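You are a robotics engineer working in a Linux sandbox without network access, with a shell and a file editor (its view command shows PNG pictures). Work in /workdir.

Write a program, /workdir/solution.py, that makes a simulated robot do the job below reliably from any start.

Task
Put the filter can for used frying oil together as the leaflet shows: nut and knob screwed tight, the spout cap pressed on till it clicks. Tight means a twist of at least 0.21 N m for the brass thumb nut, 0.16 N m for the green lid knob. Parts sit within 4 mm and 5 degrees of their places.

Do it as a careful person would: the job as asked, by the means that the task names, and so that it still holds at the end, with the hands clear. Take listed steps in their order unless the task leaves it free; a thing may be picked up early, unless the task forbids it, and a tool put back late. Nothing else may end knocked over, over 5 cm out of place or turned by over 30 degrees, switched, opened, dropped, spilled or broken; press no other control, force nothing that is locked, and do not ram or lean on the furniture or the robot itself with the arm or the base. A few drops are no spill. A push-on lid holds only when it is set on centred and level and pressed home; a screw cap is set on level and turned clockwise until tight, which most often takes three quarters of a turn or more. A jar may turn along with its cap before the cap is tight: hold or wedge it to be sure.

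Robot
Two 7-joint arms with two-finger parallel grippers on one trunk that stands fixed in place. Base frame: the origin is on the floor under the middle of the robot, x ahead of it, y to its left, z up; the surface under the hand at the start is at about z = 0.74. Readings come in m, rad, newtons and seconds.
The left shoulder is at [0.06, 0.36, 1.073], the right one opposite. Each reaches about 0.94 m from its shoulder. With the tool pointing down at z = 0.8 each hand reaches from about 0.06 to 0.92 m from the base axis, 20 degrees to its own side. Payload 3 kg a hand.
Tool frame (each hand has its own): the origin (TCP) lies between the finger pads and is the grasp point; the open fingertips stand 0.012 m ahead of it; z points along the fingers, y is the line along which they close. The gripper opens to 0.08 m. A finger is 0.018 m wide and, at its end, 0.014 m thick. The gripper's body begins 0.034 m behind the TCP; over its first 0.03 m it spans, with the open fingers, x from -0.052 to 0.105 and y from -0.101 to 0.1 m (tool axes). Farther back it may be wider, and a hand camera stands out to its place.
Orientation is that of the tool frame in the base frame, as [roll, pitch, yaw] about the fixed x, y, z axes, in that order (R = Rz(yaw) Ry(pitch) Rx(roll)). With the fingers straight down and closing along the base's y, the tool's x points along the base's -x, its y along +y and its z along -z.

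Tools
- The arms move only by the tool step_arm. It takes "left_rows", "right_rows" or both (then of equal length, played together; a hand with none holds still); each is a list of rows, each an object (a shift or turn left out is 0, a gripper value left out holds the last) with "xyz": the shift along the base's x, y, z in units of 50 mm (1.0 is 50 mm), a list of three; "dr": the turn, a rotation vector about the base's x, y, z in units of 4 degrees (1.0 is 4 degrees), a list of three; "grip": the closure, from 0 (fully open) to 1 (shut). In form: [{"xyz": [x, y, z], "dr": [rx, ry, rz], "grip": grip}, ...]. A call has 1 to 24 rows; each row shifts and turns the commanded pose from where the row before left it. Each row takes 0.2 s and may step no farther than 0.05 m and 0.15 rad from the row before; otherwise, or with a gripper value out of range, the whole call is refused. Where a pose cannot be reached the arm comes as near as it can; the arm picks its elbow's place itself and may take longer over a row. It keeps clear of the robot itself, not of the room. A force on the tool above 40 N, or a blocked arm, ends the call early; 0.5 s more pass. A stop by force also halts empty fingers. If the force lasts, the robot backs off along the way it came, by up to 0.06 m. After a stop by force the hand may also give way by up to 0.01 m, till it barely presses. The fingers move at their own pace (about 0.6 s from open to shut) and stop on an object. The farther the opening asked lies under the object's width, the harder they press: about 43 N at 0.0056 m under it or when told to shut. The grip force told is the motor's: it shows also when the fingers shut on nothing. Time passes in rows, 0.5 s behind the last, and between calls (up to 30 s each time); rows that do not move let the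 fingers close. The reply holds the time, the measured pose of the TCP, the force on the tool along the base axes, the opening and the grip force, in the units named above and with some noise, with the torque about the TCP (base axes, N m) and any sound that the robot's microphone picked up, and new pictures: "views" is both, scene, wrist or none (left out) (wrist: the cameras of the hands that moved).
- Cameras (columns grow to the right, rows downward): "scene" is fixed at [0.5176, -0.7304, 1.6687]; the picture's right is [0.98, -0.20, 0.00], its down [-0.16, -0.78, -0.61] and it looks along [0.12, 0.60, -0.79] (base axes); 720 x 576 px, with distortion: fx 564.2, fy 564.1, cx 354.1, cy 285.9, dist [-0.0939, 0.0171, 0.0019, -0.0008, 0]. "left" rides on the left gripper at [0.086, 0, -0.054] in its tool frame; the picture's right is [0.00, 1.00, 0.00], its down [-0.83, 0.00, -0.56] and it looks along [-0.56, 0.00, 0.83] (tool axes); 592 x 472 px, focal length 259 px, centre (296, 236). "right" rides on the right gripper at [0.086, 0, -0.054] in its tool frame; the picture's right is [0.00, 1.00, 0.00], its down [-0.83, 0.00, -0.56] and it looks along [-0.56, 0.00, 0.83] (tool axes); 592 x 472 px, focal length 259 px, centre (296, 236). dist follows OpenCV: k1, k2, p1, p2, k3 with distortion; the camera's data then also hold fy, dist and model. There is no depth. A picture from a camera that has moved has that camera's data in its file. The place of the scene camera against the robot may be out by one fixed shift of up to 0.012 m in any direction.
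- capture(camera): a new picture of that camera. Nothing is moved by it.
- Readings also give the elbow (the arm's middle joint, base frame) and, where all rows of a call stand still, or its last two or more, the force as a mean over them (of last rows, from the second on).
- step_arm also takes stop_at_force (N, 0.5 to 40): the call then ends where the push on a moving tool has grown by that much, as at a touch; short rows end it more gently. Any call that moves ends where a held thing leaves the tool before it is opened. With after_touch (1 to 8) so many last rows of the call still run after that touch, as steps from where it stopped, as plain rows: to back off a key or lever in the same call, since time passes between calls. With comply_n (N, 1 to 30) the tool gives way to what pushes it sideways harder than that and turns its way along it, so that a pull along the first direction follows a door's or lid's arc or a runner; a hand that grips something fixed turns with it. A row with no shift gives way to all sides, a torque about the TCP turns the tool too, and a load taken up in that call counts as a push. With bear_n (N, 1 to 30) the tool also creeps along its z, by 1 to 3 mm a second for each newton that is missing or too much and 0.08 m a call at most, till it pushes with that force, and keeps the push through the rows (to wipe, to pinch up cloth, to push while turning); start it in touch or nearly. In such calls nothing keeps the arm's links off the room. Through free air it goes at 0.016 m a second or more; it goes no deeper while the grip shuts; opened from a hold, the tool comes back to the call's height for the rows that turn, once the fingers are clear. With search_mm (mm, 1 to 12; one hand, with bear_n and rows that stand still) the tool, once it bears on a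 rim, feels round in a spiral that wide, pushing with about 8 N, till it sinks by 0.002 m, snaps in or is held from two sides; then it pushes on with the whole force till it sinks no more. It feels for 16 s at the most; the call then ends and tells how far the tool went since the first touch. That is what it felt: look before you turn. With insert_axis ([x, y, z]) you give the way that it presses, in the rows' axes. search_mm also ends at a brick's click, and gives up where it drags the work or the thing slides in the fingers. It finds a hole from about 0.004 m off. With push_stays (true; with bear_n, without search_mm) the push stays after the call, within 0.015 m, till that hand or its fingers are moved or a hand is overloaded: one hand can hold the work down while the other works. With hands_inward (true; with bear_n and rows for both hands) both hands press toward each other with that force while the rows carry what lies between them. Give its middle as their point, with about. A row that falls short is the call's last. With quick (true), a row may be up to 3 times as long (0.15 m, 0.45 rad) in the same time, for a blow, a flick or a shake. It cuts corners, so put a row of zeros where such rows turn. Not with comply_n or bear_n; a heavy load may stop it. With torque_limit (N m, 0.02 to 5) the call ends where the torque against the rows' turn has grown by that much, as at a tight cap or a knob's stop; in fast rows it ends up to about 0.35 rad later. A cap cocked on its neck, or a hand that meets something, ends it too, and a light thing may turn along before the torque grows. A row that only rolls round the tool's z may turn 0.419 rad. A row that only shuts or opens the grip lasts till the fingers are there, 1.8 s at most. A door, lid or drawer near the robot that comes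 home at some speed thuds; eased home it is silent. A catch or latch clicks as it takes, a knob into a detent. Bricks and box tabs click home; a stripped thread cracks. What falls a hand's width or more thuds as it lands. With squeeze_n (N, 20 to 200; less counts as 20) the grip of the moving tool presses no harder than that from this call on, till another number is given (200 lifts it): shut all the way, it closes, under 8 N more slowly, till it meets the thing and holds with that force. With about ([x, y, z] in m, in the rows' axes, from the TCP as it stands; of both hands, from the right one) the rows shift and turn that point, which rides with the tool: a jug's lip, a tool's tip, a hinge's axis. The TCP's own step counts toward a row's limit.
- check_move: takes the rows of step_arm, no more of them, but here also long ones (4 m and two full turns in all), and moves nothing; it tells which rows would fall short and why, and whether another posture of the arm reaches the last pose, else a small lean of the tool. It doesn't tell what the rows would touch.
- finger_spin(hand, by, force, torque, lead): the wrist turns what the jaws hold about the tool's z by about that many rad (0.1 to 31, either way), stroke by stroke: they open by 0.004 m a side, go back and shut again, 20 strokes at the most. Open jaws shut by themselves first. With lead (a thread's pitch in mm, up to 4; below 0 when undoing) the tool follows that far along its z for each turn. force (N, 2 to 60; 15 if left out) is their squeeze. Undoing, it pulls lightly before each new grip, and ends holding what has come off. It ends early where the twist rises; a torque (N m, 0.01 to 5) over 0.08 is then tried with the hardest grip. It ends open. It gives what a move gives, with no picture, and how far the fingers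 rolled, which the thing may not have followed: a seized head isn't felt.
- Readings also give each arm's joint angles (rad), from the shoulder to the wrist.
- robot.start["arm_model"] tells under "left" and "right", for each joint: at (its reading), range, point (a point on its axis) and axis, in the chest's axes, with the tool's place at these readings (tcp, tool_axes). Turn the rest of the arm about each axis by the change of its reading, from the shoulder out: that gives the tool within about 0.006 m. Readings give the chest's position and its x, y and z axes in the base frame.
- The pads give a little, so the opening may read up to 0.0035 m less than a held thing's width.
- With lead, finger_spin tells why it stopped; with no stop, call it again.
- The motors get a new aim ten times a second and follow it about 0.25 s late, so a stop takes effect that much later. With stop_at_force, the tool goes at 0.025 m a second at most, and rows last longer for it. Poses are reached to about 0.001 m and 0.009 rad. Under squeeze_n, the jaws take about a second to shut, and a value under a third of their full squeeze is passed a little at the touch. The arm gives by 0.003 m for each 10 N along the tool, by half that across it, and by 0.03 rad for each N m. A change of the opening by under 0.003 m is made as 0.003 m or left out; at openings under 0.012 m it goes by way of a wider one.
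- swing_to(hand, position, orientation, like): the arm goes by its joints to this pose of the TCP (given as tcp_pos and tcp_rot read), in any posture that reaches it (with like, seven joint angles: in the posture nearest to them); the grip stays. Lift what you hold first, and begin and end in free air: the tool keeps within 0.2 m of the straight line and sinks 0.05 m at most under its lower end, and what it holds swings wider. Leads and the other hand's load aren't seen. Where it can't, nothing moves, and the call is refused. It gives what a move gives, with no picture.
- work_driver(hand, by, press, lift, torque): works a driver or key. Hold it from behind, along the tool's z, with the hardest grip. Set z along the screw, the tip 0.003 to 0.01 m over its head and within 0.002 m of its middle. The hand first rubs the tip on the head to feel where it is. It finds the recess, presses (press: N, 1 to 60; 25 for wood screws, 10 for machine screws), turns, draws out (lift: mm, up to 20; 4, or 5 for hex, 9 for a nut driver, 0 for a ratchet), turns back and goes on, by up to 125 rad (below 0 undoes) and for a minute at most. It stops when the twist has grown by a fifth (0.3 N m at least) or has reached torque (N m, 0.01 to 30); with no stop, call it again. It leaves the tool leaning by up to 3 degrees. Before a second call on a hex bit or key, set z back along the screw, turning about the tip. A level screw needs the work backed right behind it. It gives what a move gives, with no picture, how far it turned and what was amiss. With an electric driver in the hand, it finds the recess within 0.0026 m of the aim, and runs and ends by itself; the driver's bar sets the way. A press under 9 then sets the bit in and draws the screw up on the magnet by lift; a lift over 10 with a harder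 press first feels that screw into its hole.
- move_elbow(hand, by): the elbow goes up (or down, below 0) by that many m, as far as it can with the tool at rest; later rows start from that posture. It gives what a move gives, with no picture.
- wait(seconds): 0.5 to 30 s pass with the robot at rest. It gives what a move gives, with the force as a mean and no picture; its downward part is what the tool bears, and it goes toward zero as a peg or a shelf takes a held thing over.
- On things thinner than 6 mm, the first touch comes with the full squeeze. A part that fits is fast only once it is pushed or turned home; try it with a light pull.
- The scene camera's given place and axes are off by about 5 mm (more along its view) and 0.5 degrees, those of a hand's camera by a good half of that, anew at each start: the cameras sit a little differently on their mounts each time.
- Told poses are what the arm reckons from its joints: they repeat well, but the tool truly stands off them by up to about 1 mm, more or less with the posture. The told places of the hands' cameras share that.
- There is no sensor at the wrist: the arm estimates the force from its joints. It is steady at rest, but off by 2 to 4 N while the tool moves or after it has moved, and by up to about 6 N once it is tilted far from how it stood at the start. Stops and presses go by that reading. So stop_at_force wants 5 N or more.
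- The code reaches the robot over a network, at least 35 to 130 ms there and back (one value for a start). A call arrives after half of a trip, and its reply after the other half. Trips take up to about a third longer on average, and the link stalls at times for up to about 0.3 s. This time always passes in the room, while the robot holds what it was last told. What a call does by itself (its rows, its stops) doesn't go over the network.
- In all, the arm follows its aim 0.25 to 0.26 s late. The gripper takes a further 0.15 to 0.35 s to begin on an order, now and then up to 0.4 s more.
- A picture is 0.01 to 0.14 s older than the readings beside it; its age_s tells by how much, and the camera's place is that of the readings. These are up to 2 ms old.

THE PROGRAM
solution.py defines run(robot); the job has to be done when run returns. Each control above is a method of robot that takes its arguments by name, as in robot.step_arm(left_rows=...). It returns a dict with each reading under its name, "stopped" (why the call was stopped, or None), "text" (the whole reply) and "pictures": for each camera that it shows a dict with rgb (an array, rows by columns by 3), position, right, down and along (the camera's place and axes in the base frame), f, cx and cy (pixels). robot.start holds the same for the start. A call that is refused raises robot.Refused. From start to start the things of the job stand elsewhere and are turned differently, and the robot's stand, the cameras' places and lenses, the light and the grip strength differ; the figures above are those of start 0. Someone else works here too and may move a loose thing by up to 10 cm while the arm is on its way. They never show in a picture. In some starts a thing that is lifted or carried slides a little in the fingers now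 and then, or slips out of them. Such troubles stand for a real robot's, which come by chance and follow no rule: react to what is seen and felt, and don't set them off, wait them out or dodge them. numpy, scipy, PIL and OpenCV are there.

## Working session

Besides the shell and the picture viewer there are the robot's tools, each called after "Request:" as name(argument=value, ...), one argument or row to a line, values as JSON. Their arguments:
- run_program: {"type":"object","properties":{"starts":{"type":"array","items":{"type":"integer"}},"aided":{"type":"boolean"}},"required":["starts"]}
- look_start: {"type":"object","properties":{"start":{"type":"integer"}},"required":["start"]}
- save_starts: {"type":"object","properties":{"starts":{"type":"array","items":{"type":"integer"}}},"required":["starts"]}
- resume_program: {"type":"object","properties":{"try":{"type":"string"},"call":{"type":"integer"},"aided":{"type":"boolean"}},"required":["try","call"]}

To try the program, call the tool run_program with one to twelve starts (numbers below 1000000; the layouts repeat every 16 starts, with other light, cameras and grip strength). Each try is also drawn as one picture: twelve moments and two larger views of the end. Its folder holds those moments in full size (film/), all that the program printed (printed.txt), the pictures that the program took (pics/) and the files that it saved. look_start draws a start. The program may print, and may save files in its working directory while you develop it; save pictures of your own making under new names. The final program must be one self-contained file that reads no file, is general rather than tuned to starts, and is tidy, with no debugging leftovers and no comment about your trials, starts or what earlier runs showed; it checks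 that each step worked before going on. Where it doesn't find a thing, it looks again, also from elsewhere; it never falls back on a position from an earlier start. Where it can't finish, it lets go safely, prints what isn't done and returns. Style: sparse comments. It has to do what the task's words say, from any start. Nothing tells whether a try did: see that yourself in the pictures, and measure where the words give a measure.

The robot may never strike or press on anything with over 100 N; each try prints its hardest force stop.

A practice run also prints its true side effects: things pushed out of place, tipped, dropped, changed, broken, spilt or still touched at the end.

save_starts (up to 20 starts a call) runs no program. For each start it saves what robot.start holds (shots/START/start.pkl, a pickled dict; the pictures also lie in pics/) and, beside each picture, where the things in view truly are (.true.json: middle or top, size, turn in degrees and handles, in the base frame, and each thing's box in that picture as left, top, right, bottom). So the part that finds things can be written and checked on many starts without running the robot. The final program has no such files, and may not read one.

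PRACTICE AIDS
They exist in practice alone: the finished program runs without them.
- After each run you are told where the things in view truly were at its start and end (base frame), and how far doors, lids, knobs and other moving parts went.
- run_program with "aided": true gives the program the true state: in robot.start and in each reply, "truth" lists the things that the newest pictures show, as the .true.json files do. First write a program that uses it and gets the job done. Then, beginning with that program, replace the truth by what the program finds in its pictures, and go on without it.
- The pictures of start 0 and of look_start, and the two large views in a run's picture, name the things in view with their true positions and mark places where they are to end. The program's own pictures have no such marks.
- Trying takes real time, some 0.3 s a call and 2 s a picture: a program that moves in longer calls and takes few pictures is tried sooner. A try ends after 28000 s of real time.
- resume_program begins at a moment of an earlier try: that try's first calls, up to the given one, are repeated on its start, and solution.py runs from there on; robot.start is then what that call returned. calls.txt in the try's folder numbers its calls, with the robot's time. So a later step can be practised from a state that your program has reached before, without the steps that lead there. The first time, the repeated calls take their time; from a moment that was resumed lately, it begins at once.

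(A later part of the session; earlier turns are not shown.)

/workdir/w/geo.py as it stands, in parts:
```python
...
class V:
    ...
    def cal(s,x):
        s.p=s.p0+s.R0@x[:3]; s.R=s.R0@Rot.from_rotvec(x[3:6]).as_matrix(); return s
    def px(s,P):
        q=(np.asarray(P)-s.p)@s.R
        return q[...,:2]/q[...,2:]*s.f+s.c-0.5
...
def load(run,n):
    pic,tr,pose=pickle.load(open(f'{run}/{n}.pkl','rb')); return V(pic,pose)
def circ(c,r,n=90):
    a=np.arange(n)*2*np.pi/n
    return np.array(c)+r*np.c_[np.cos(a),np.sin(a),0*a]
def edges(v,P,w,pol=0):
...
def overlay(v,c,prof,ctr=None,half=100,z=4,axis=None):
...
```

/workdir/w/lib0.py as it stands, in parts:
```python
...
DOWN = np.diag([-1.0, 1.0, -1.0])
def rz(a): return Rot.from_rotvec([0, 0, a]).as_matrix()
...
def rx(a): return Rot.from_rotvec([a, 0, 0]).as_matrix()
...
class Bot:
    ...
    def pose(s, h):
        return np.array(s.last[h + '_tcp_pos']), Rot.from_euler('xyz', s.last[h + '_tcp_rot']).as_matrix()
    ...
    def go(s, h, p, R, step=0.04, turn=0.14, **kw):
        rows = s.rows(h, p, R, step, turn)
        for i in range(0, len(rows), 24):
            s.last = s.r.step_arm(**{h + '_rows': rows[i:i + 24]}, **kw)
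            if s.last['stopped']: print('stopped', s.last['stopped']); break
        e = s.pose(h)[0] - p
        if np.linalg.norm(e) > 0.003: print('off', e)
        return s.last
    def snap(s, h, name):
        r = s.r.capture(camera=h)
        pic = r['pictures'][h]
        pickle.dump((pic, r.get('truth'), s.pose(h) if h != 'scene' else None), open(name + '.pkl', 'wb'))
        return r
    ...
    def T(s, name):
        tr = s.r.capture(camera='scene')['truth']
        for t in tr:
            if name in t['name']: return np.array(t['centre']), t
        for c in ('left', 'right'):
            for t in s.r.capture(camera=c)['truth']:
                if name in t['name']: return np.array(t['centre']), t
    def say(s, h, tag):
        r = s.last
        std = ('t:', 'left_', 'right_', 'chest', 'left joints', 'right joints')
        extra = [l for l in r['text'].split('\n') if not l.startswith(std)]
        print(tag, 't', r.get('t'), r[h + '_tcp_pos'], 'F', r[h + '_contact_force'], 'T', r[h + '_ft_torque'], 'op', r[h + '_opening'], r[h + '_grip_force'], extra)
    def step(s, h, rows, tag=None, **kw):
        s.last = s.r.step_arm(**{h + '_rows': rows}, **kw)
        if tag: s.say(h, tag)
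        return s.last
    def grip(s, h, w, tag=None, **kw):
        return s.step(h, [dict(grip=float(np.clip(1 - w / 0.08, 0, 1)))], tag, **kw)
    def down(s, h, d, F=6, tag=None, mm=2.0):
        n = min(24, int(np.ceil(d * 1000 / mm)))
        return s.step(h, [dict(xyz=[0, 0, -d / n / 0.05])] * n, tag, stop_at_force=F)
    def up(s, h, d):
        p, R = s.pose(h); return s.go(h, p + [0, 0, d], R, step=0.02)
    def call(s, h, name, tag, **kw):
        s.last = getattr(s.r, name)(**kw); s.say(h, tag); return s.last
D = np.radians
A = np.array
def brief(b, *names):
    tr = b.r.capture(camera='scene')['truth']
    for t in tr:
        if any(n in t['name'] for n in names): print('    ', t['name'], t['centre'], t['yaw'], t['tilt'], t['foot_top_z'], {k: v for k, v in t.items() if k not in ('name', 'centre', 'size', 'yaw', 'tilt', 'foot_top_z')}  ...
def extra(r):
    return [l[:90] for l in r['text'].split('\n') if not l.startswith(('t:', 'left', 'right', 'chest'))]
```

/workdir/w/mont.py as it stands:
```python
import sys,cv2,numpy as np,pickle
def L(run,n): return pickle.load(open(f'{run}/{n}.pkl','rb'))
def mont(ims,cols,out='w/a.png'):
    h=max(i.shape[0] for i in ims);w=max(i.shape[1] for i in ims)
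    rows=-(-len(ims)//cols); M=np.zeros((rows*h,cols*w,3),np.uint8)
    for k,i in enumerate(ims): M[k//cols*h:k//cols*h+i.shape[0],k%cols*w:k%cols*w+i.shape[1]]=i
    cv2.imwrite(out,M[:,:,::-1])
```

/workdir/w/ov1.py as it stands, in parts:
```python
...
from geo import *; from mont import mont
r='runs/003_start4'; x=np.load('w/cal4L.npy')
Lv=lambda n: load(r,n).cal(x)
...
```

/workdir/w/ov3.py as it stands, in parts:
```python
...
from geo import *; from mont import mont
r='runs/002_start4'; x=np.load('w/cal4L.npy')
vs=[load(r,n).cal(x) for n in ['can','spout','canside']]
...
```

Request:
resume_program(
  try="runs/009_start4",
  call=119,
  aided=true,
)

```text
start 4: the program ran to its end; ended at 375 s after 67 calls; force stops 0; side effects: op knob is still touched; picture: runs/010_start4/film.png
truly, at the start (base frame, m): cream oil can middle [0.661, -0.034, 0.795], turned -87.0 degrees; filter bowl middle [0.773, 0.249, 0.788], turned 44.0 degrees; filter cartridge middle [0.494, -0.078, 0.754], turned 89.0 degrees; mesh sieve middle [0.73, -0.366, 0.761], turned 3.0 degrees; oil can lid middle [0.52, 0.208, 0.766], turned 164.0 degrees; brass thumb nut middle [0.535, -0.333, 0.757], turned 90.0 degrees; green lid knob middle [0.577, -0.451, 0.755], turned 129.0 degrees; spout cap middle [0.564, -0.1, 0.749], turned -159.0 degrees; green drying board middle [0.626, 0.215, 0.744], turned -89.0 degrees; purple drying board middle [0.655, -0.278, 0.744], turned -90.0 degrees; filter can leaflet middle [0.924, -0.316, 0.873], turned -92.0 degrees
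truly, at the end (base frame, m): cream oil can middle [0.642, 0.075, 0.795], turned -88.0 degrees; filter bowl middle [0.642, 0.078, 0.86], turned 109.0 degrees; mesh sieve middle [0.698, -0.092, 0.753], turned -32.0 degrees; oil can lid middle [0.642, 0.078, 0.911], turned 164.0 degrees; green lid knob middle [0.642, 0.078, 0.937], turned 130.0 degrees; spout cap middle [0.564, -0.1, 0.749], turned -159.0 degrees; green drying board middle [0.625, 0.221, 0.744], turned -89.0 degrees; purple drying board middle [0.655, -0.278, 0.744], turned -90.0 degrees
.762] 3.0 0 [0.748, 0.776] 
     mesh sieve [0.728, -0.391, 0.897] 3.0 43 [0.836, 0.959] 
sieve set t 321.0 [0.666, -0.0713, 0.9481] F [0.1, -1.6, 2.7] T [0.11, -0.2, 0.0] op 0.0077 36.3 ["stopped in row 5 (right hand): the force on the tool changed by as much as was asked; the commanded pose now lies on the row's line, as far along as the tool got"]
     filter bowl [0.642, 0.078, 0.86] 109.0 0 [0.82, 0.9] 
     mesh sieve [0.668, -0.038, 0.887] 3.0 49 [0.825, 0.949] 
open t 322.2 [0.6651, -0.0717, 0.948] F [-0.8, -0.6, 1.1] T [0.09, -0.08, 0.02] op 0.0298 0.0 []
     filter bowl [0.642, 0.078, 0.86] 109.0 0 [0.82, 0.9] 
     mesh sieve [0.698, -0.092, 0.753] -32.0 0 [0.74, 0.767] 
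lid down t 335.8 [0.5207, 0.2113, 0.7761] F [-0.1, -1.5, 0.8] T [0.01, 0.1, 0.29] op 0.045 0.1 ["stopped in row 14 (left hand): the force on the tool changed by as much as was asked; the commanded pose now lies on the row's line, as far along as the tool got"]
grip t 338.2 [0.5205, 0.2113, 0.7771] F [0.3, -1.6, 0.1] T [-0.09, 0.21, 0.23] op 0.0251 36.7 []
     oil can lid [0.519, 0.212, 0.967] 164.0 0 [0.948, 0.985] 
lid set t 347.6 [0.6432, 0.0776, 0.9221] F [-0.6, -1.1, 1.1] T [-0.1, -0.07, 0.18] op 0.0251 36.0 ["stopped in row 21 (left hand): the force on the tool changed by as much as was asked; the commanded pose now lies on the row's line, as far along as the tool got"]
     filter bowl [0.642, 0.078, 0.86] 109.0 0 [0.82, 0.9] 
     mesh sieve [0.698, -0.092, 0.753] -32.0 0 [0.74, 0.767] 
     oil can lid [0.642, 0.078, 0.911] 164.0 0 [0.893, 0.93] 
open t 348.9 [0.6432, 0.0776, 0.922] F [-0.9, -1.1, 1.3] T [-0.12, -0.07, 0.17] op 0.045 0.1 []
     filter bowl [0.642, 0.078, 0.86] 109.0 0 [0.82, 0.9] 
     mesh sieve [0.698, -0.092, 0.753] -32.0 0 [0.74, 0.767] 
     oil can lid [0.642, 0.078, 0.911] 164.0 0 [0.893, 0.93] 
knob down t 360.6 [0.577, -0.4512, 0.7662] F [-0.5, -3.4, -0.1] T [0.35, -0.05, -0.04] op 0.0549 0.0 []
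grip t 362.3 [0.577, -0.4511, 0.766] F [-0.5, -3.4, -0.3] T [0.36, -0.05, -0.04] op 0.0307 36.4 []
     green lid knob [0.578, -0.452, 0.985] 129.0 0 [0.97, 1.0] 
knob set t 374.5 [0.6414, 0.0782, 0.9485] F [-0.7, 0.5, 2.2] T [0.01, -0.06, -0.02] op 0.0307 36.0 ["stopped in row 22 (right hand): the force on the tool changed by as much as was asked; the commanded pose now lies on the row's line, as far along as the tool got"]
     oil can lid [0.642, 0.078, 0.911] 164.0 0 [0.893, 0.93] 
     green lid knob [0.642, 0.078, 0.937] 130.0 0 [0.922, 0.952]
```

```bash
cd /workdir; head -5 runs/010_start4/printed.txt | cut -c1-200;  python3 -c "
import sys; sys.path.insert(0,'w')
from mont import *
r='runs/010_start4'
mont([cv2.resize(L(r,n)[0]['rgb'],None,fx=.75,fy=.75,interpolation=cv2.INTER_AREA) for n in ['s00','s0','s1','s2','s3','l1','l2','l3','k0','k1','k2','k3']],4)
"; cat runs/010_start4/calls.txt | sed -n '119,140p' | tr '\n' ';'
```

```text
sieve down t 312.7 [0.7302, -0.4303, 0.7739] F [-1.4, -1.8, 1.2] T [0.29, -0.08, 0.0] op 0.0347 0.1 []
grip t 313.9 [0.7305, -0.4302, 0.7754] F [-0.2, -1.5, 2.6] T [0.66, -0.01, -0.1] op 0.0127 36.5 []
     mesh sieve [0.73, -0.367, 0.762] 3.0 0 [0.748, 0.776] 
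     mesh sieve [0.728, -0.391, 0.897] 3.0 43 [0.836, 0.959] 
sieve set t 321.0 [0.666, -0.0713, 0.9481] F [0.1, -1.6, 2.7] T [0.11, -0.2, 0.0] op 0.0077 36.3 ["stopped in row 5 (right hand): the force on the tool changed by as much as was asked; the commanded p
119 299.4 s step_arm;120 300.5 s step_arm;121 301.6 s step_arm;122 304.0 s step_arm;123 304.0 s capture;124 304.2 s capture;125 307.1 s step_arm;126 308.3 s step_arm;127 308.4 s capture;128 309.3 s step_arm;129 312.7 s step_arm;130 312.7 s capture;131 313.9 s step_arm;132 313.9 s capture;133 316.5 s step_arm;134 316.6 s capture;135 316.6 s capture;136 316.7 s capture;137 316.8 s capture;138 319.3 s step_arm;139 319.4 s capture;140 321.0 s step_arm;
```

View /workdir/w/a.png

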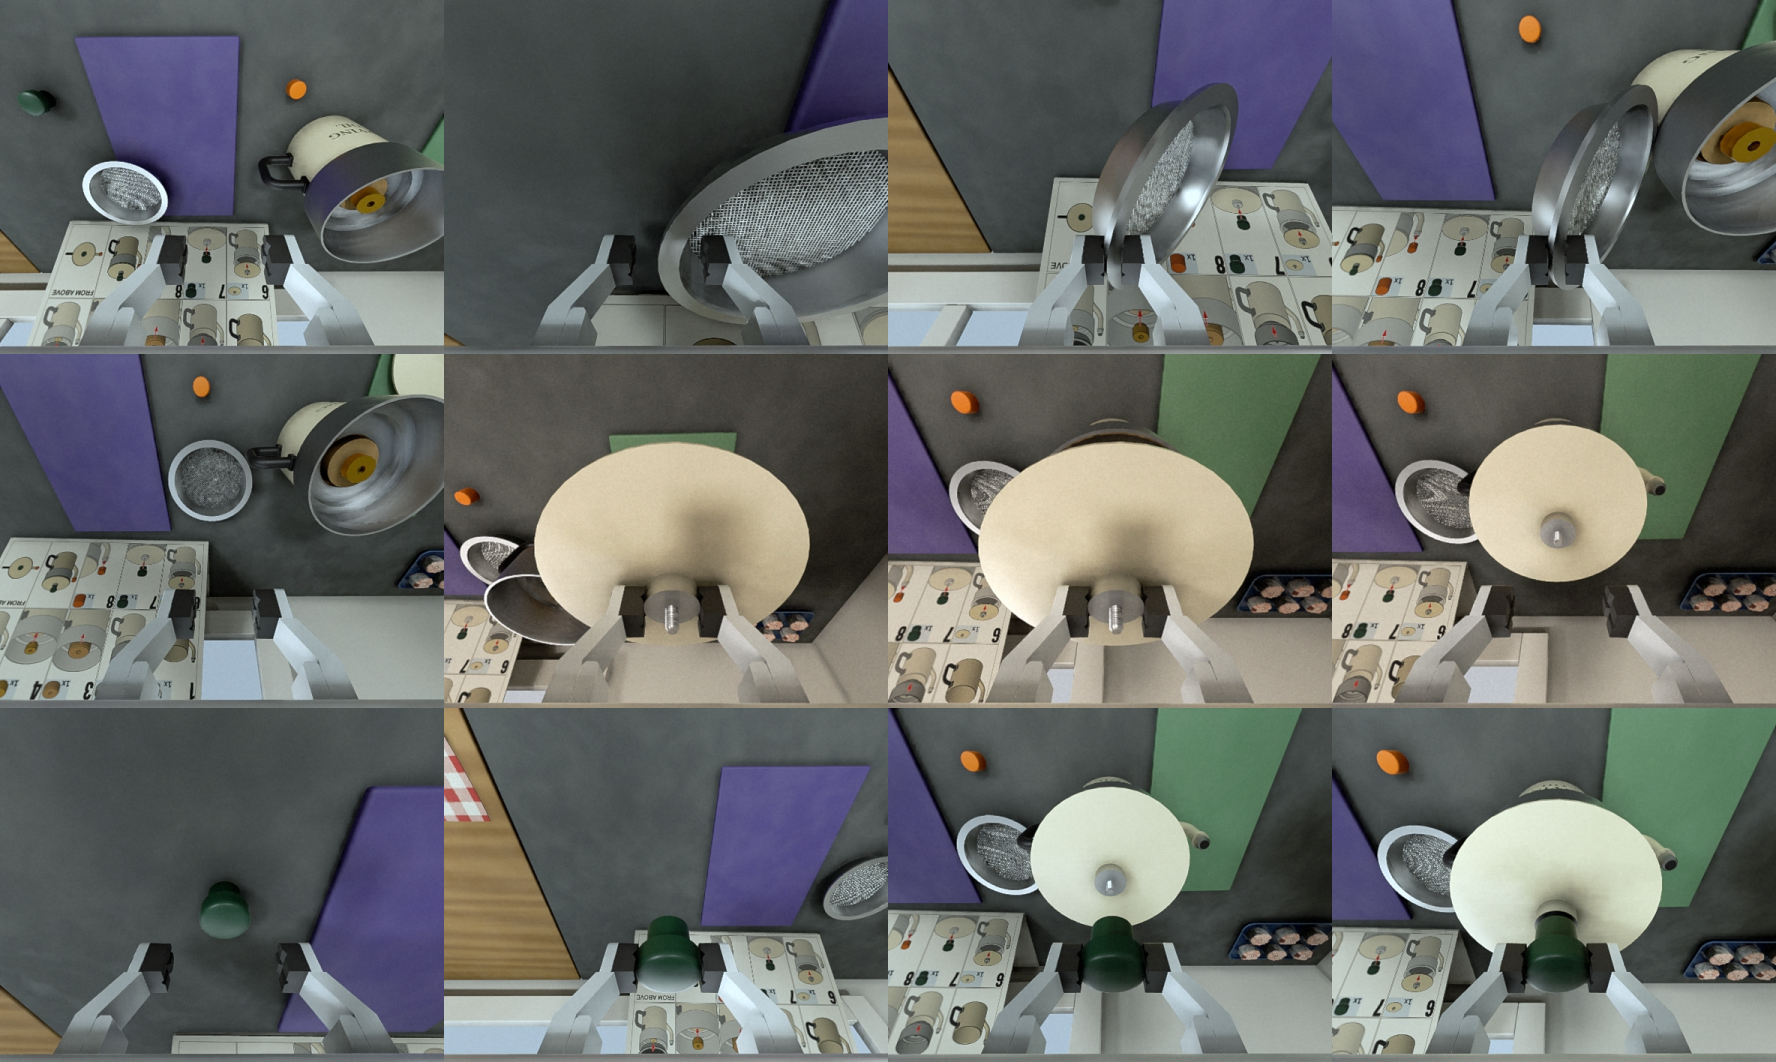

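```bash
cd /workdir; cp w/lib0.py solution.py; cat >> solution.py <<'EOF'

def run(robot):
    b = Bot(robot); h = 'right'
    S, _ = b.T('sieve'); b.go(h, [S[0], S[1], 0.85], DOWN); b.grip(h, 0.05)
    S, _ = b.T('sieve'); b.go(h, [S[0], S[1], 0.80], DOWN); b.snap(h, 's0')
    b.down(h, 0.045, 6, 'sieve down'); b.up(h, 0.001); brief(b, 'sieve')
    b.grip(h, 0.08, 'spread'); brief(b, 'sieve'); b.snap(h, 's1'); b.up(h, 0.03); b.say(h, 'up'); brief(b, 'sieve'); b.up(h, 0.15); b.say(h, 'up'); brief(b, 'sieve'); b.snap(h, 's2')
    B, _ = b.T('bowl'); S, t = b.T('sieve'); p, R = b.pose(h)
    if S[2] < 0.85: return
    b.go(h, p + A([B[0] - S[0], B[1] - S[1], 0]), DOWN); b.snap(h, 's3'); brief(b, 'sieve', 'bowl')
    b.down(h, 0.07, 6, 'sieve set'); brief(b, 'sieve', 'bowl')
    b.grip(h, 0.05, 'open'); b.up(h, 0.08); brief(b, 'sieve', 'bowl'); b.snap(h, 's4')
EOF
```

```text
(no output)
```

Request:
resume_program(
  try="runs/010_start4",
  call=122,
  aided=true,
)

```text
start 4: the program ran to its end; ended at 320 s after 19 calls; force stops 0; side effects: none; picture: runs/011_start4/film.png
truly, at the start (base frame, m): cream oil can middle [0.661, -0.034, 0.795], turned -87.0 degrees; filter bowl middle [0.773, 0.249, 0.788], turned 44.0 degrees; filter cartridge middle [0.494, -0.078, 0.754], turned 89.0 degrees; mesh sieve middle [0.73, -0.366, 0.761], turned 3.0 degrees; oil can lid middle [0.52, 0.208, 0.766], turned 164.0 degrees; brass thumb nut middle [0.535, -0.333, 0.757], turned 90.0 degrees; green lid knob middle [0.577, -0.451, 0.755], turned 129.0 degrees; spout cap middle [0.564, -0.1, 0.749], turned -159.0 degrees; green drying board middle [0.626, 0.215, 0.744], turned -89.0 degrees; purple drying board middle [0.655, -0.278, 0.744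], turned -90.0 degrees; filter can leaflet middle [0.924, -0.316, 0.873], turned -92.0 degrees
truly, at the end (base frame, m): cream oil can middle [0.662, -0.033, 0.795], turned -89.0 degrees; filter bowl middle [0.663, -0.033, 0.86], turned 108.0 degrees; filter cartridge middle [0.663, -0.033, 0.838], turned 151.0 degrees; mesh sieve middle [0.73, -0.366, 0.761], turned 3.0 degrees; oil can lid middle [0.52, 0.208, 0.766], turned 164.0 degrees; brass thumb nut middle [0.663, -0.033, 0.861], turned 131.0 degrees; green lid knob middle [0.577, -0.451, 0.755], turned 129.0 degrees; spout cap middle [0.564, -0.1, 0.749], turned -159.0 degrees; filter can leaflet middle [0.924, -0.316, 0.873], turned -92.0 degrees; purple drying board middle [0.655, -0.278, 0.744], turned -90.0 degrees; green drying board middle [0.626, 0.215, 0.744], turned -89.0 degrees
sieve down t 314.0 [0.7298, -0.3659, 0.7645] F [0.3, -1.6, 1.5] T [0.26, 0.18, 0.0] op 0.0496 0.0 ["stopped in row 20 (right hand): the force on the tool changed by as much as was asked; the commanded pose now lies on the row's line, as far along as the tool got"]
     mesh sieve [0.73, -0.366, 0.761] 3.0 0 [0.748, 0.775] 
spread t 316.0 [0.7298, -0.3658, 0.7655] F [1.1, -2.4, 1.2] T [0.37, 0.22, 0.0] op 0.0797 0.0 []
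     mesh sieve [0.73, -0.366, 0.761] 3.0 0 [0.748, 0.775] 
up t 317.1 [0.73, -0.3653, 0.7943] F [1.8, -2.2, 0.9] T [0.23, 0.18, 0.0] op 0.0797 0.1 []
     mesh sieve [0.73, -0.366, 0.761] 3.0 0 [0.748, 0.775] 
up t 319.4 [0.7296, -0.3658, 0.9462] F [0.3, -1.6, -1.4] T [0.1, 0.07, -0.06] op 0.0797 0.0 []
     mesh sieve [0.73, -0.366, 0.761] 3.0 0 [0.748, 0.775]
```

```bash
cd /workdir; cat > w/ov4.py <<'EOF'
import sys; sys.path.insert(0,'w')
from geo import *; from mont import mont
r='runs/003_start4'; r2='runs/002_start4'; r3='runs/011_start4'
obs=[(load(r,n),0) for n in ['sieve_side','sieve_hi','sieve_top']]+[(load(r2,'sieve'),0),(load(r2,'nut'),0)]+[(load(r2,'nut'),1),(load('runs/005_start4','n0'),1),(load(r,'knob_hi'),1),(load(r2,'knob'),1)]
x=np.r_[np.zeros(6),0.73,-0.366,0.775,0.07,0.535,-0.333,0.766,0.015]
for w in [8,8,5,3,2,2]:
    E=[edges(v.cal(x),circ(x[6+4*k:9+4*k],x[9+4*k]),w,1) for v,k in obs]
    def f(x): return np.concatenate([((v.cal(x).px(circ(x[6+4*k:9+4*k],x[9+4*k]))-e)*n).sum(1)[ok] for (v,k),(e,n,ok) in zip(obs,E)]+[x[:3]/.003,x[3:6]/.005])
    s=least_squares(f,x,loss='cauchy',f_scale=w/6,x_scale=1e-3); x=s.x
np.set_printoptions(suppress=True); print((x*1000).round(2),np.median(abs(s.fun))); np.save('w/cal4R.npy',x)
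S=x[6:9]-[0,0,.027]
mont([overlay(load(r,'sieve_side').cal(x),S,[(.07,.025),(.056,0),(.0625,.025)],half=110,z=4),overlay(load(r,'sieve_top').cal(x),S,[(.06,.027),(.054,.004)],half=110,z=4),cv2.resize(load(r3,'s1').rgb,None,fx=1.48,fy=1.48),cv2.resize(load(r3,'s0').rgb,None,fx=1.48,fy=1.48)],2)
EOF
python3 w/ov4.py
```

```text
[   0.03   -0.11    0.07    0.87    3.2     1.29  729.43 -363.91  774.93
   70.3   534.14 -330.91  766.08   14.87] 0.20952436278436717
```

View /workdir/w/a.png

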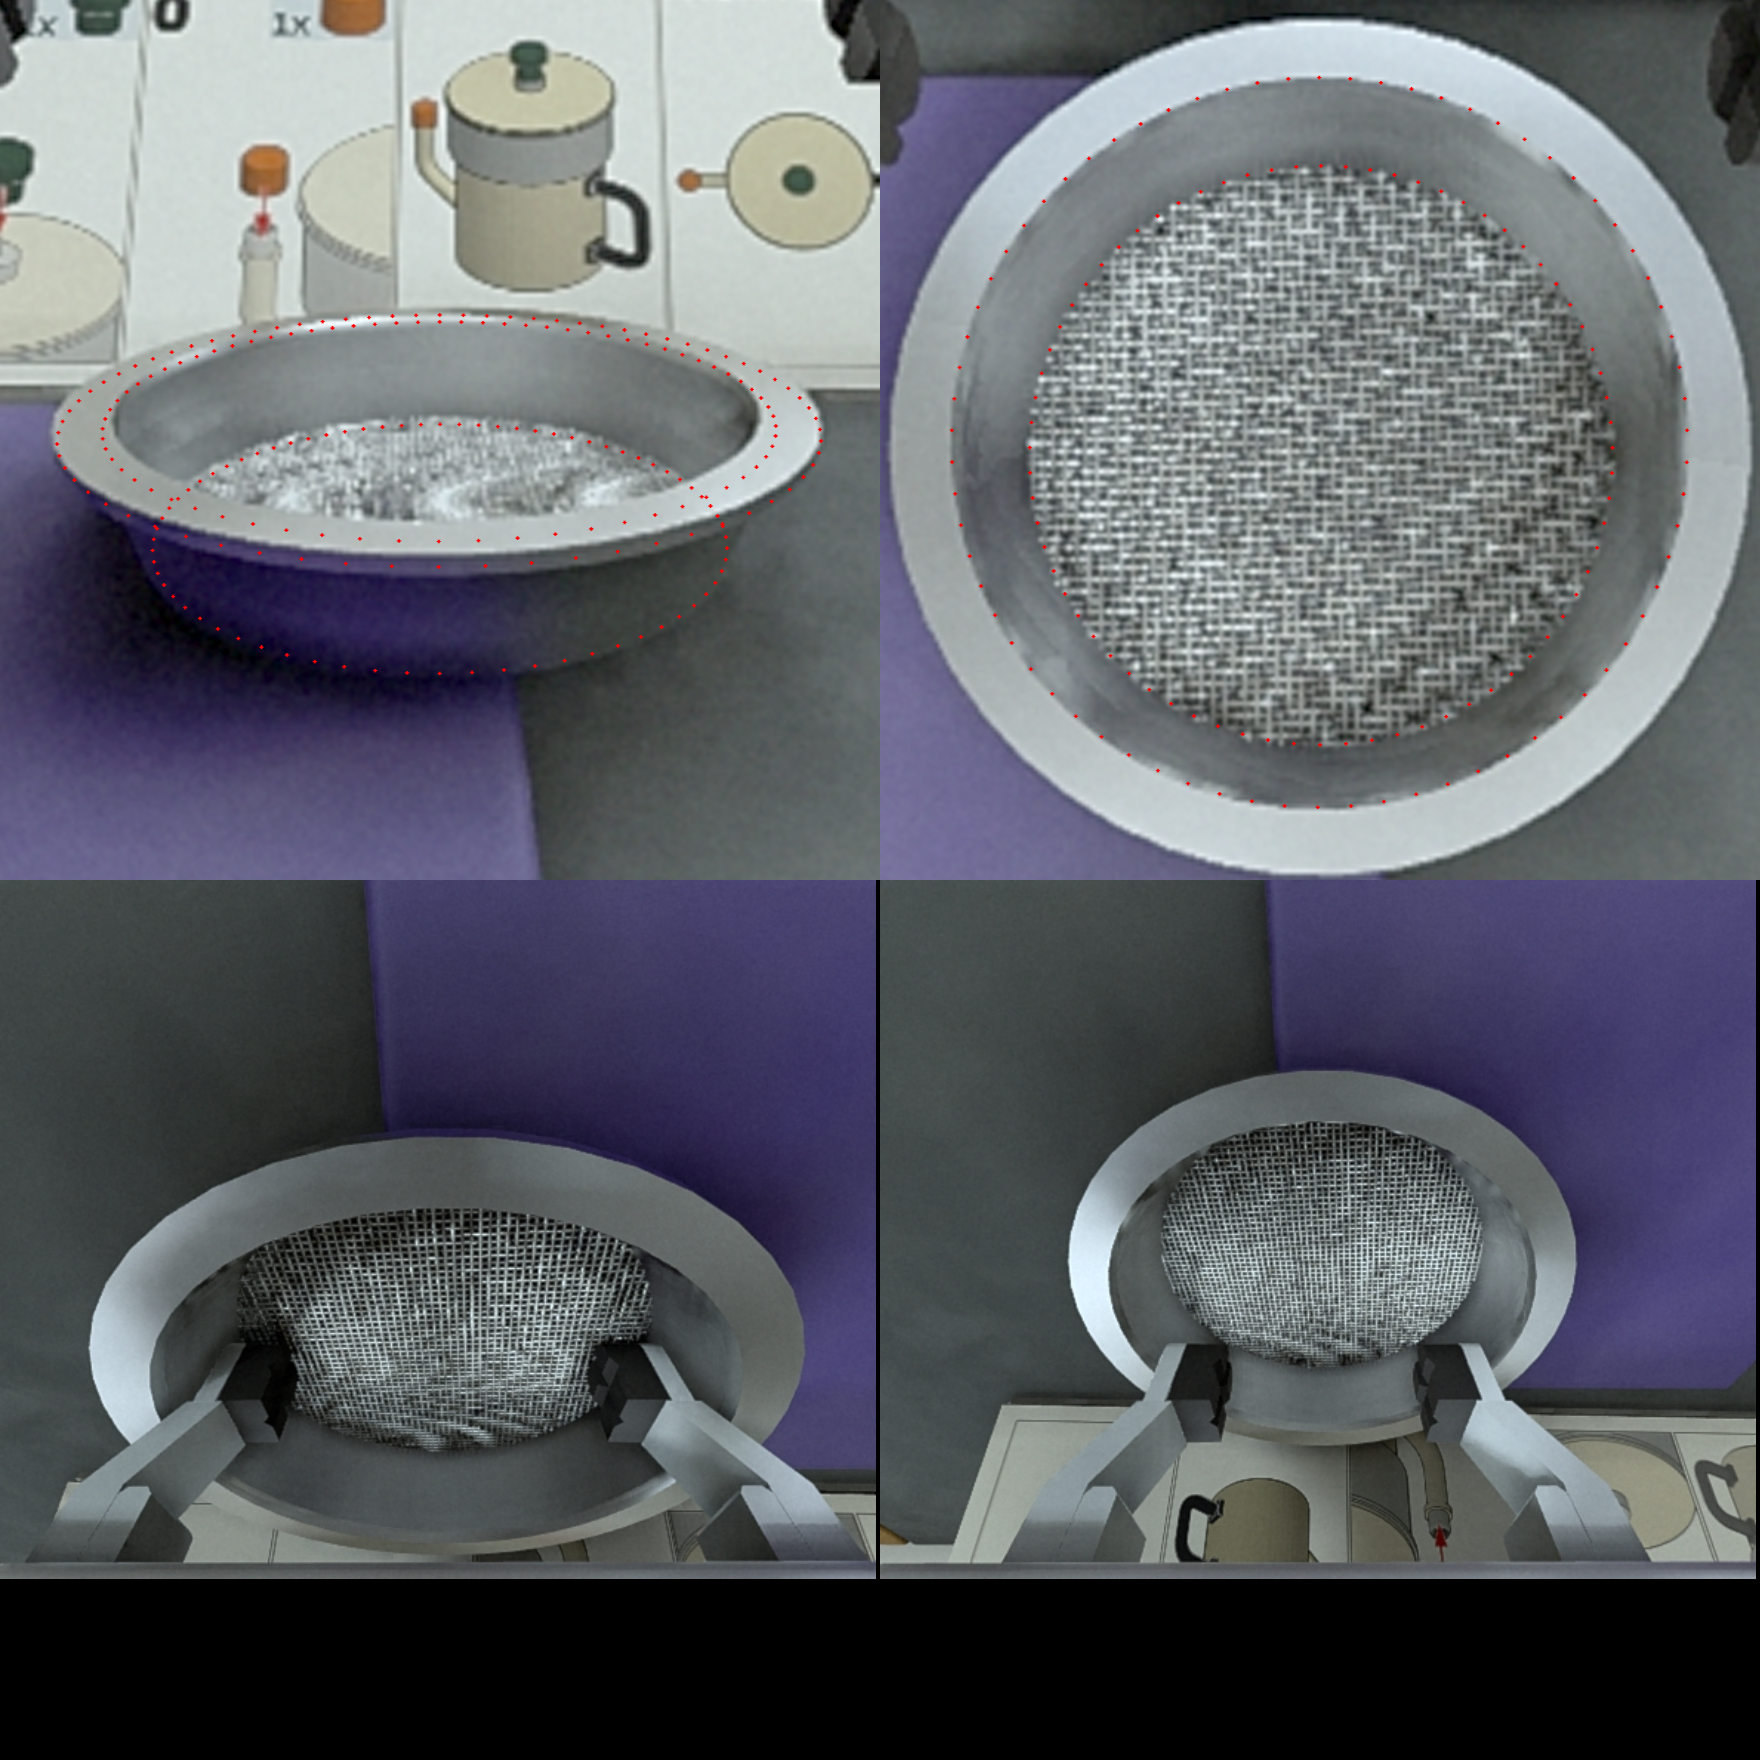

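```bash
cd /workdir; cp w/lib0.py solution.py; cat >> solution.py <<'EOF'

def run(robot):
    b = Bot(robot); h = 'right'
    b.go(h, [0.7, -0.3, 0.9], DOWN)
    # tilt, tip depth, radius of the jaws' middle at the tips
    for k, (tilt, depth, r) in enumerate([(15, 21, 55.5), (15, 9, 62.5), (0, 4, 64.5), (25, 12, 61), (15, 14, 61)]):
        S, t = b.T('sieve'); top = t['foot_top_z'][1]
        out = A([0, 1., 0]); R = rx(D(-tilt)) @ DOWN
        tip = A([S[0], S[1], top]) + out * r / 1000 - [0, 0, depth / 1000]
        p = tip - R[:, 2] * 0.012
        b.go(h, p - R[:, 2] * 0.05, R); b.grip(h, 0.04)
        b.go(h, p, R, step=0.004, stop_at_force=6)
        b.grip(h, 0, f'--- {tilt} {depth} grip'); b.snap(h, f'g{k}')
        p, R = b.pose(h)
        b.go(h, p + [0, 0, 0.03], R, step=0.005); b.say(h, 'up'); brief(b, 'sieve')
        b.call(h, 'wait', 'wait', seconds=12); brief(b, 'sieve'); b.snap(h, f'u{k}')
        b.go(h, p, R, step=0.005); b.grip(h, 0.04); b.go(h, p - R[:, 2] * 0.05, R); brief(b, 'sieve')
EOF
```

```text
(no output)
```

Request:
resume_program(
  try="runs/010_start4",
  call=122,
  aided=true,
)

```text
start 4: the program ran to its end; ended at 433 s after 76 calls; force stops 0; side effects: none; picture: runs/012_start4/film.png
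truly, at the start (base frame, m): cream oil can middle [0.661, -0.034, 0.795], turned -87.0 degrees; filter bowl middle [0.773, 0.249, 0.788], turned 44.0 degrees; filter cartridge middle [0.494, -0.078, 0.754], turned 89.0 degrees; mesh sieve middle [0.73, -0.366, 0.761], turned 3.0 degrees; oil can lid middle [0.52, 0.208, 0.766], turned 164.0 degrees; brass thumb nut middle [0.535, -0.333, 0.757], turned 90.0 degrees; green lid knob middle [0.577, -0.451, 0.755], turned 129.0 degrees; spout cap middle [0.564, -0.1, 0.749], turned -159.0 degrees; green drying board middle [0.626, 0.215, 0.744], turned -89.0 degrees; purple drying board middle [0.655, -0.278, 0.744], turned -90.0 degrees; filter can leaflet middle [0.924, -0.316, 0.873], turned -92.0 degrees
truly, at the end (base frame, m): cream oil can middle [0.662, -0.033, 0.795], turned -89.0 degrees; filter bowl middle [0.663, -0.033, 0.86], turned 108.0 degrees; filter cartridge middle [0.663, -0.033, 0.838], turned 151.0 degrees; mesh sieve middle [0.733, -0.359, 0.761], turned 8.0 degrees; oil can lid middle [0.52, 0.208, 0.766], turned 164.0 degrees; brass thumb nut middle [0.663, -0.033, 0.861], turned 131.0 degrees; green lid knob middle [0.577, -0.451, 0.755], turned 129.0 degrees; spout cap middle [0.564, -0.1, 0.749], turned -159.0 degrees; purple drying board middle [0.655, -0.277, 0.744], turned -90.0 degrees; filter can leaflet middle [0.924, -0.316, 0.873], turned -92.0 degrees; green drying board middle [0.626, 0.215, 0.744], turned -89.0 degrees
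 line, as far along as the tool got
off [-0.0003      0.00079417  0.00320889]
--- 15 21 grip t 313.8 [0.7296, -0.3066, 0.7683] F [-2.2, -1.9, 0.7] T [0.38, -0.2, 0.1] op 0.0047 35.9 []
up t 315.8 [0.7296, -0.3068, 0.7987] F [1.1, 0.1, -0.6] T [0.02, 0.13, 0.0] op 0.0047 36.1 []
     mesh sieve [0.73, -0.367, 0.795] 3.0 2 [0.779, 0.81] 
wait t 328.4 [0.7295, -0.3068, 0.7985] F [1.1, 0.0, -0.6] T [0.03, 0.13, 0.0] op 0.0047 35.9 []
     mesh sieve [0.73, -0.367, 0.795] 3.0 2 [0.779, 0.811] 
     mesh sieve [0.73, -0.365, 0.761] 3.0 0 [0.748, 0.775] 
--- 15 9 grip t 338.6 [0.7304, -0.2995, 0.7787] F [-0.7, -1.2, 2.7] T [0.17, 0.05, -0.15] op 0.0102 37.0 []
up t 340.6 [0.7304, -0.2994, 0.8085] F [0.8, -2.2, 0.9] T [0.23, 0.1, -0.12] op 0.009 35.9 []
     mesh sieve [0.731, -0.357, 0.772] 5.0 20 [0.734, 0.81] 
wait t 353.2 [0.7303, -0.2994, 0.8084] F [0.7, -2.3, 1.3] T [0.18, 0.09, -0.13] op 0.0087 36.2 []
     mesh sieve [0.731, -0.357, 0.772] 4.0 20 [0.734, 0.81] 
     mesh sieve [0.731, -0.364, 0.761] 5.0 0 [0.748, 0.775] 
--- 0 4 grip t 363.5 [0.731, -0.2992, 0.7842] F [-1.3, -2.0, 1.5] T [0.12, -0.13, -0.03] op 0.0099 35.5 []
up t 365.5 [0.7308, -0.2994, 0.8139] F [-0.2, -0.5, -0.6] T [0.16, 0.12, -0.05] op 0.0099 36.5 []
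     mesh sieve [0.731, -0.364, 0.79] 5.0 1 [0.775, 0.805] 
wait t 378.2 [0.7309, -0.2994, 0.814] F [-0.3, -0.5, -0.5] T [0.15, 0.1, -0.06] op 0.0099 35.9 []
     mesh sieve [0.731, -0.363, 0.79] 5.0 1 [0.774, 0.805] 
     mesh sieve [0.731, -0.364, 0.761] 5.0 0 [0.748, 0.775] 
--- 25 12 grip t 389.0 [0.7315, -0.2983, 0.7744] F [0.3, -1.0, 2.3] T [0.11, 0.03, -0.07] op 0.0093 35.6 []
up t 391.0 [0.731, -0.298, 0.8033] F [-0.7, -1.2, -0.9] T [0.12, -0.1, -0.14] op 0.0084 36.3 []
     mesh sieve [0.732, -0.358, 0.777] 6.0 13 [0.746, 0.807] 
wait t 403.6 [0.7308, -0.298, 0.8037] F [-1.0, -1.3, -0.3] T [0.13, -0.13, -0.1] op 0.0084 35.5 []
     mesh sieve [0.732, -0.358, 0.777] 6.0 14 [0.746, 0.808] 
     mesh sieve [0.733, -0.361, 0.761] 7.0 0 [0.748, 0.775] 
--- 15 14 grip t 414.2 [0.7328, -0.297, 0.773] F [-1.1, -2.1, 1.3] T [-0.03, -0.06, -0.1] op 0.0096 36.2 []
up t 416.3 [0.7331, -0.2966, 0.8025] F [-0.5, -0.2, 0.6] T [-0.05, -0.04, -0.13] op 0.0084 35.7 []
     mesh sieve [0.734, -0.353, 0.772] 7.0 20 [0.733, 0.81] 
wait t 428.9 [0.7332, -0.2967, 0.8029] F [-0.1, 0.8, 1.1] T [-0.25, -0.03, -0.08] op 0.0084 36.5 []
     mesh sieve [0.734, -0.353, 0.772] 7.0 20 [0.733, 0.811] 
     mesh sieve [0.733, -0.359, 0.761] 8.0 0 [0.748, 0.775]
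```

```bash
cd /workdir; cp w/lib0.py solution.py; cat >> solution.py <<'EOF'

def run(robot):
    b = Bot(robot); h = 'right'
    b.go(h, [0.7, -0.3, 0.9], DOWN)
    tilt, depth, r = 12, 19, 55
    S, t = b.T('sieve'); top = t['foot_top_z'][1]
    out = A([0, -1., 0]); R = rx(D(tilt)) @ DOWN
    tip = A([S[0], S[1], top]) + out * r / 1000 - [0, 0, depth / 1000]
    p = tip - R[:, 2] * 0.012
    b.go(h, p - R[:, 2] * 0.05, R); b.grip(h, 0.036)
    b.go(h, p, R, step=0.004, stop_at_force=6)
    b.grip(h, 0, f'--- {tilt} {depth} grip')
    b.up(h, 0.17); brief(b, 'sieve'); b.snap(h, 's1')
    B, _ = b.T('bowl'); S, t = b.T('sieve'); p, R = b.pose(h)
    b.go(h, p + A([B[0] - S[0], B[1] - S[1], 0]), R); b.snap(h, 's2'); brief(b, 'sieve', 'bowl')
    b.down(h, 0.05, 6, 'sieve set'); brief(b, 'sieve', 'bowl'); b.up(h, 0.001)
    b.grip(h, 0.036, 'open'); brief(b, 'sieve', 'bowl'); b.snap(h, 's3'); b.up(h, 0.08); brief(b, 'sieve', 'bowl'); b.snap(h, 's4')
    b.go(h, [0.5, -0.4, 1.0], DOWN)
    h = 'left'
    L, _ = b.T('can lid'); b.go(h, [L[0], L[1], 0.86], DOWN); b.grip(h, 0.045)
    L, _ = b.T('can lid'); b.go(h, [L[0], L[1], 0.80], DOWN)
    b.down(h, 0.03, 6, 'lid down'); b.up(h, 0.001)
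    b.grip(h, 0, 'grip'); b.up(h, 0.2); brief(b, 'can lid')
    B, _ = b.T('bowl'); S, t = b.T('can lid'); p, R = b.pose(h)
    b.go(h, p + A([B[0] - S[0], B[1] - S[1], 0]), DOWN)
    b.down(h, 0.07, 6, 'lid set'); brief(b, 'sieve', 'bowl', 'can lid')
    b.grip(h, 0.045, 'open'); b.up(h, 0.06); brief(b, 'sieve', 'bowl', 'can lid')
    b.go(h, [0.45, 0.35, 1.0], DOWN)
    h = 'right'
    K, _ = b.T('knob'); b.go(h, [K[0], K[1], 0.86], DOWN); b.grip(h, 0.055)
    K, _ = b.T('knob'); b.go(h, [K[0], K[1], 0.80], DOWN)
    b.down(h, 0.80 - 0.764, 6, 'knob down')
    b.grip(h, 0, 'grip'); b.up(h, 0.23); brief(b, 'knob')
    B, _ = b.T('can lid'); S, t = b.T('knob'); p, R = b.pose(h)
    b.go(h, p + A([B[0] - S[0], B[1] - S[1], 0]), DOWN)
    b.down(h, 0.06, 6, 'knob set'); brief(b, 'knob', 'can lid')
    b.call(h, 'wait', 'MARK', seconds=0.5)
    b.grip(h, 0.045); brief(b, 'knob', 'can lid')
    p, R = b.pose(h)
    for i in range(12):
        b.go(h, p + [0, 0, 0.004], DOWN); b.go(h, p + [0, 0, 0.004], rz(D(130)) @ DOWN); b.go(h, p, rz(D(130)) @ DOWN)
        b.grip(h, 0)
        r = b.step(h, [dict()] * 2 + [dict(dr=[0, 0, -3])] * 22, bear_n=12)
        T1 = r['right_ft_torque'][2]; F = r['right_contact_force']; ex = extra(r); z = r['right_tcp_pos']
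        r = b.grip(h, 0.045)
        print(i, z, F, 'twist', round(T1 - r['right_ft_torque'][2], 2), ex); brief(b, 'knob', 'can lid', 'cream')
        b.up(h, 0.012)
        p[2] -= 0.0006
        if T1 - r['right_ft_torque'][2] > 0.2: break
EOF
```

```text
(no output)
```

Request:
resume_program(
  try="runs/010_start4",
  call=122,
  aided=true,
)

```text
start 4: the program ran to its end; ended at 481 s after 108 calls; force stops 2, the hardest at 53 N; side effects: none; picture: runs/013_start4/film.png
truly, at the start (base frame, m): cream oil can middle [0.661, -0.034, 0.795], turned -87.0 degrees; filter bowl middle [0.773, 0.249, 0.788], turned 44.0 degrees; filter cartridge middle [0.494, -0.078, 0.754], turned 89.0 degrees; mesh sieve middle [0.73, -0.366, 0.761], turned 3.0 degrees; oil can lid middle [0.52, 0.208, 0.766], turned 164.0 degrees; brass thumb nut middle [0.535, -0.333, 0.757], turned 90.0 degrees; green lid knob middle [0.577, -0.451, 0.755], turned 129.0 degrees; spout cap middle [0.564, -0.1, 0.749], turned -159.0 degrees; green drying board middle [0.626, 0.215, 0.744], turned -89.0 degrees; purple drying board middle [0.655, -0.278, 0.744], turned -90.0 degrees; filter can leaflet middle [0.924, -0.316, 0.873], turned -92.0 degrees
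truly, at the end (base frame, m): cream oil can middle [0.663, -0.032, 0.795], turned -90.0 degrees; filter bowl middle [0.664, -0.032, 0.86], turned 67.0 degrees; mesh sieve middle [0.665, -0.031, 0.889], turned -142.0 degrees; oil can lid middle [0.666, -0.031, 0.914], turned 107.0 degrees; green lid knob middle [0.666, -0.031, 0.937], turned 72.0 degrees; spout cap middle [0.564, -0.1, 0.749], turned -159.0 degrees; purple drying board middle [0.655, -0.278, 0.744], turned -90.0 degrees; green drying board middle [0.626, 0.215, 0.744], turned -89.0 degrees; filter can leaflet middle [0.924, -0.316, 0.873], turned -92.0 degrees
nged by as much as was asked; the commanded pose now lies on the row's line, as far along as the tool got"]
     oil can lid [0.664, -0.032, 0.914] 164.0 0 [0.896, 0.933] 
     green lid knob [0.664, -0.032, 0.94] 129.0 0 [0.925, 0.955] 
MARK t 376.1 [0.6641, -0.032, 0.9494] F [-0.6, -0.3, 1.6] T [0.1, 0.04, 0.0] op 0.0307 36.0 []
     oil can lid [0.664, -0.032, 0.914] 164.0 0 [0.896, 0.933] 
     green lid knob [0.664, -0.032, 0.94] 129.0 0 [0.925, 0.955] 
0 [0.6585, -0.0214, 0.9493] [0.1, -2.6, 4.3] twist 0.0 ['stops so far: 1, the hardest at 49 N', 'stopped in row 23 (right hand): the force on the tool passed its limit at 49 N (the readin']
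     cream oil can [0.662, -0.033, 0.795] -89.0 0 [0.74, 0.85] 
     oil can lid [0.661, -0.029, 0.914] 161.0 0 [0.896, 0.933] 
     green lid knob [0.661, -0.029, 0.94] -106.0 0 [0.925, 0.955] 
1 [0.6637, -0.0314, 0.9448] [-1.3, -2.5, 2.6] twist -0.06 ['stops so far: 2, the hardest at 53 N', 'stopped in row 24 (right hand): the force on the tool passed its limit at 53 N (the readin']
     cream oil can [0.663, -0.032, 0.795] -90.0 0 [0.74, 0.85] 
     oil can lid [0.662, -0.034, 0.914] 161.0 0 [0.896, 0.933] 
     green lid knob [0.662, -0.034, 0.939] 8.0 0 [0.924, 0.954] 
2 [0.6632, -0.0317, 0.9459] [0.7, 0.4, 3.5] twist -0.04 ['stops so far: 2, the hardest at 53 N']
     cream oil can [0.663, -0.032, 0.795] -90.0 0 [0.74, 0.85] 
     oil can lid [0.664, -0.032, 0.914] 162.0 0 [0.896, 0.933] 
     green lid knob [0.664, -0.032, 0.938] 112.0 0 [0.923, 0.953] 
3 [0.6644, -0.0316, 0.9463] [-3.0, -1.7, 10.3] twist -0.01 ['stops so far: 2, the hardest at 53 N']
     cream oil can [0.663, -0.032, 0.795] -90.0 0 [0.74, 0.85] 
     oil can lid [0.664, -0.032, 0.914] 162.0 0 [0.896, 0.933] 
     green lid knob [0.664, -0.032, 0.937] -142.0 0 [0.922, 0.952] 
off [ 1.0e-04  2.0e-04 -4.9e-03]
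4 [0.6657, -0.0317, 0.9464] [-1.2, 0.9, 12.1] twist -0.07 ['stops so far: 2, the hardest at 53 N']
     cream oil can [0.663, -0.032, 0.795] -90.0 0 [0.74, 0.85] 
     oil can lid [0.666, -0.033, 0.914] 1.0 0 [0.896, 0.933] 
     green lid knob [0.666, -0.033, 0.937] -34.0 0 [0.922, 0.952] 
off [-0.0012 -0.0003 -0.0055]
5 [0.6653, -0.0318, 0.9456] [-1.7, -1.8, 11.6] twist 0.28 ['stops so far: 2, the hardest at 53 N']
     cream oil can [0.663, -0.032, 0.795] -90.0 0 [0.74, 0.85] 
     oil can lid [0.666, -0.031, 0.914] 107.0 0 [0.896, 0.933] 
     green lid knob [0.666, -0.031, 0.937] 72.0 0 [0.922, 0.952] 
off [-0.0003 -0.0013 -0.0059]
```

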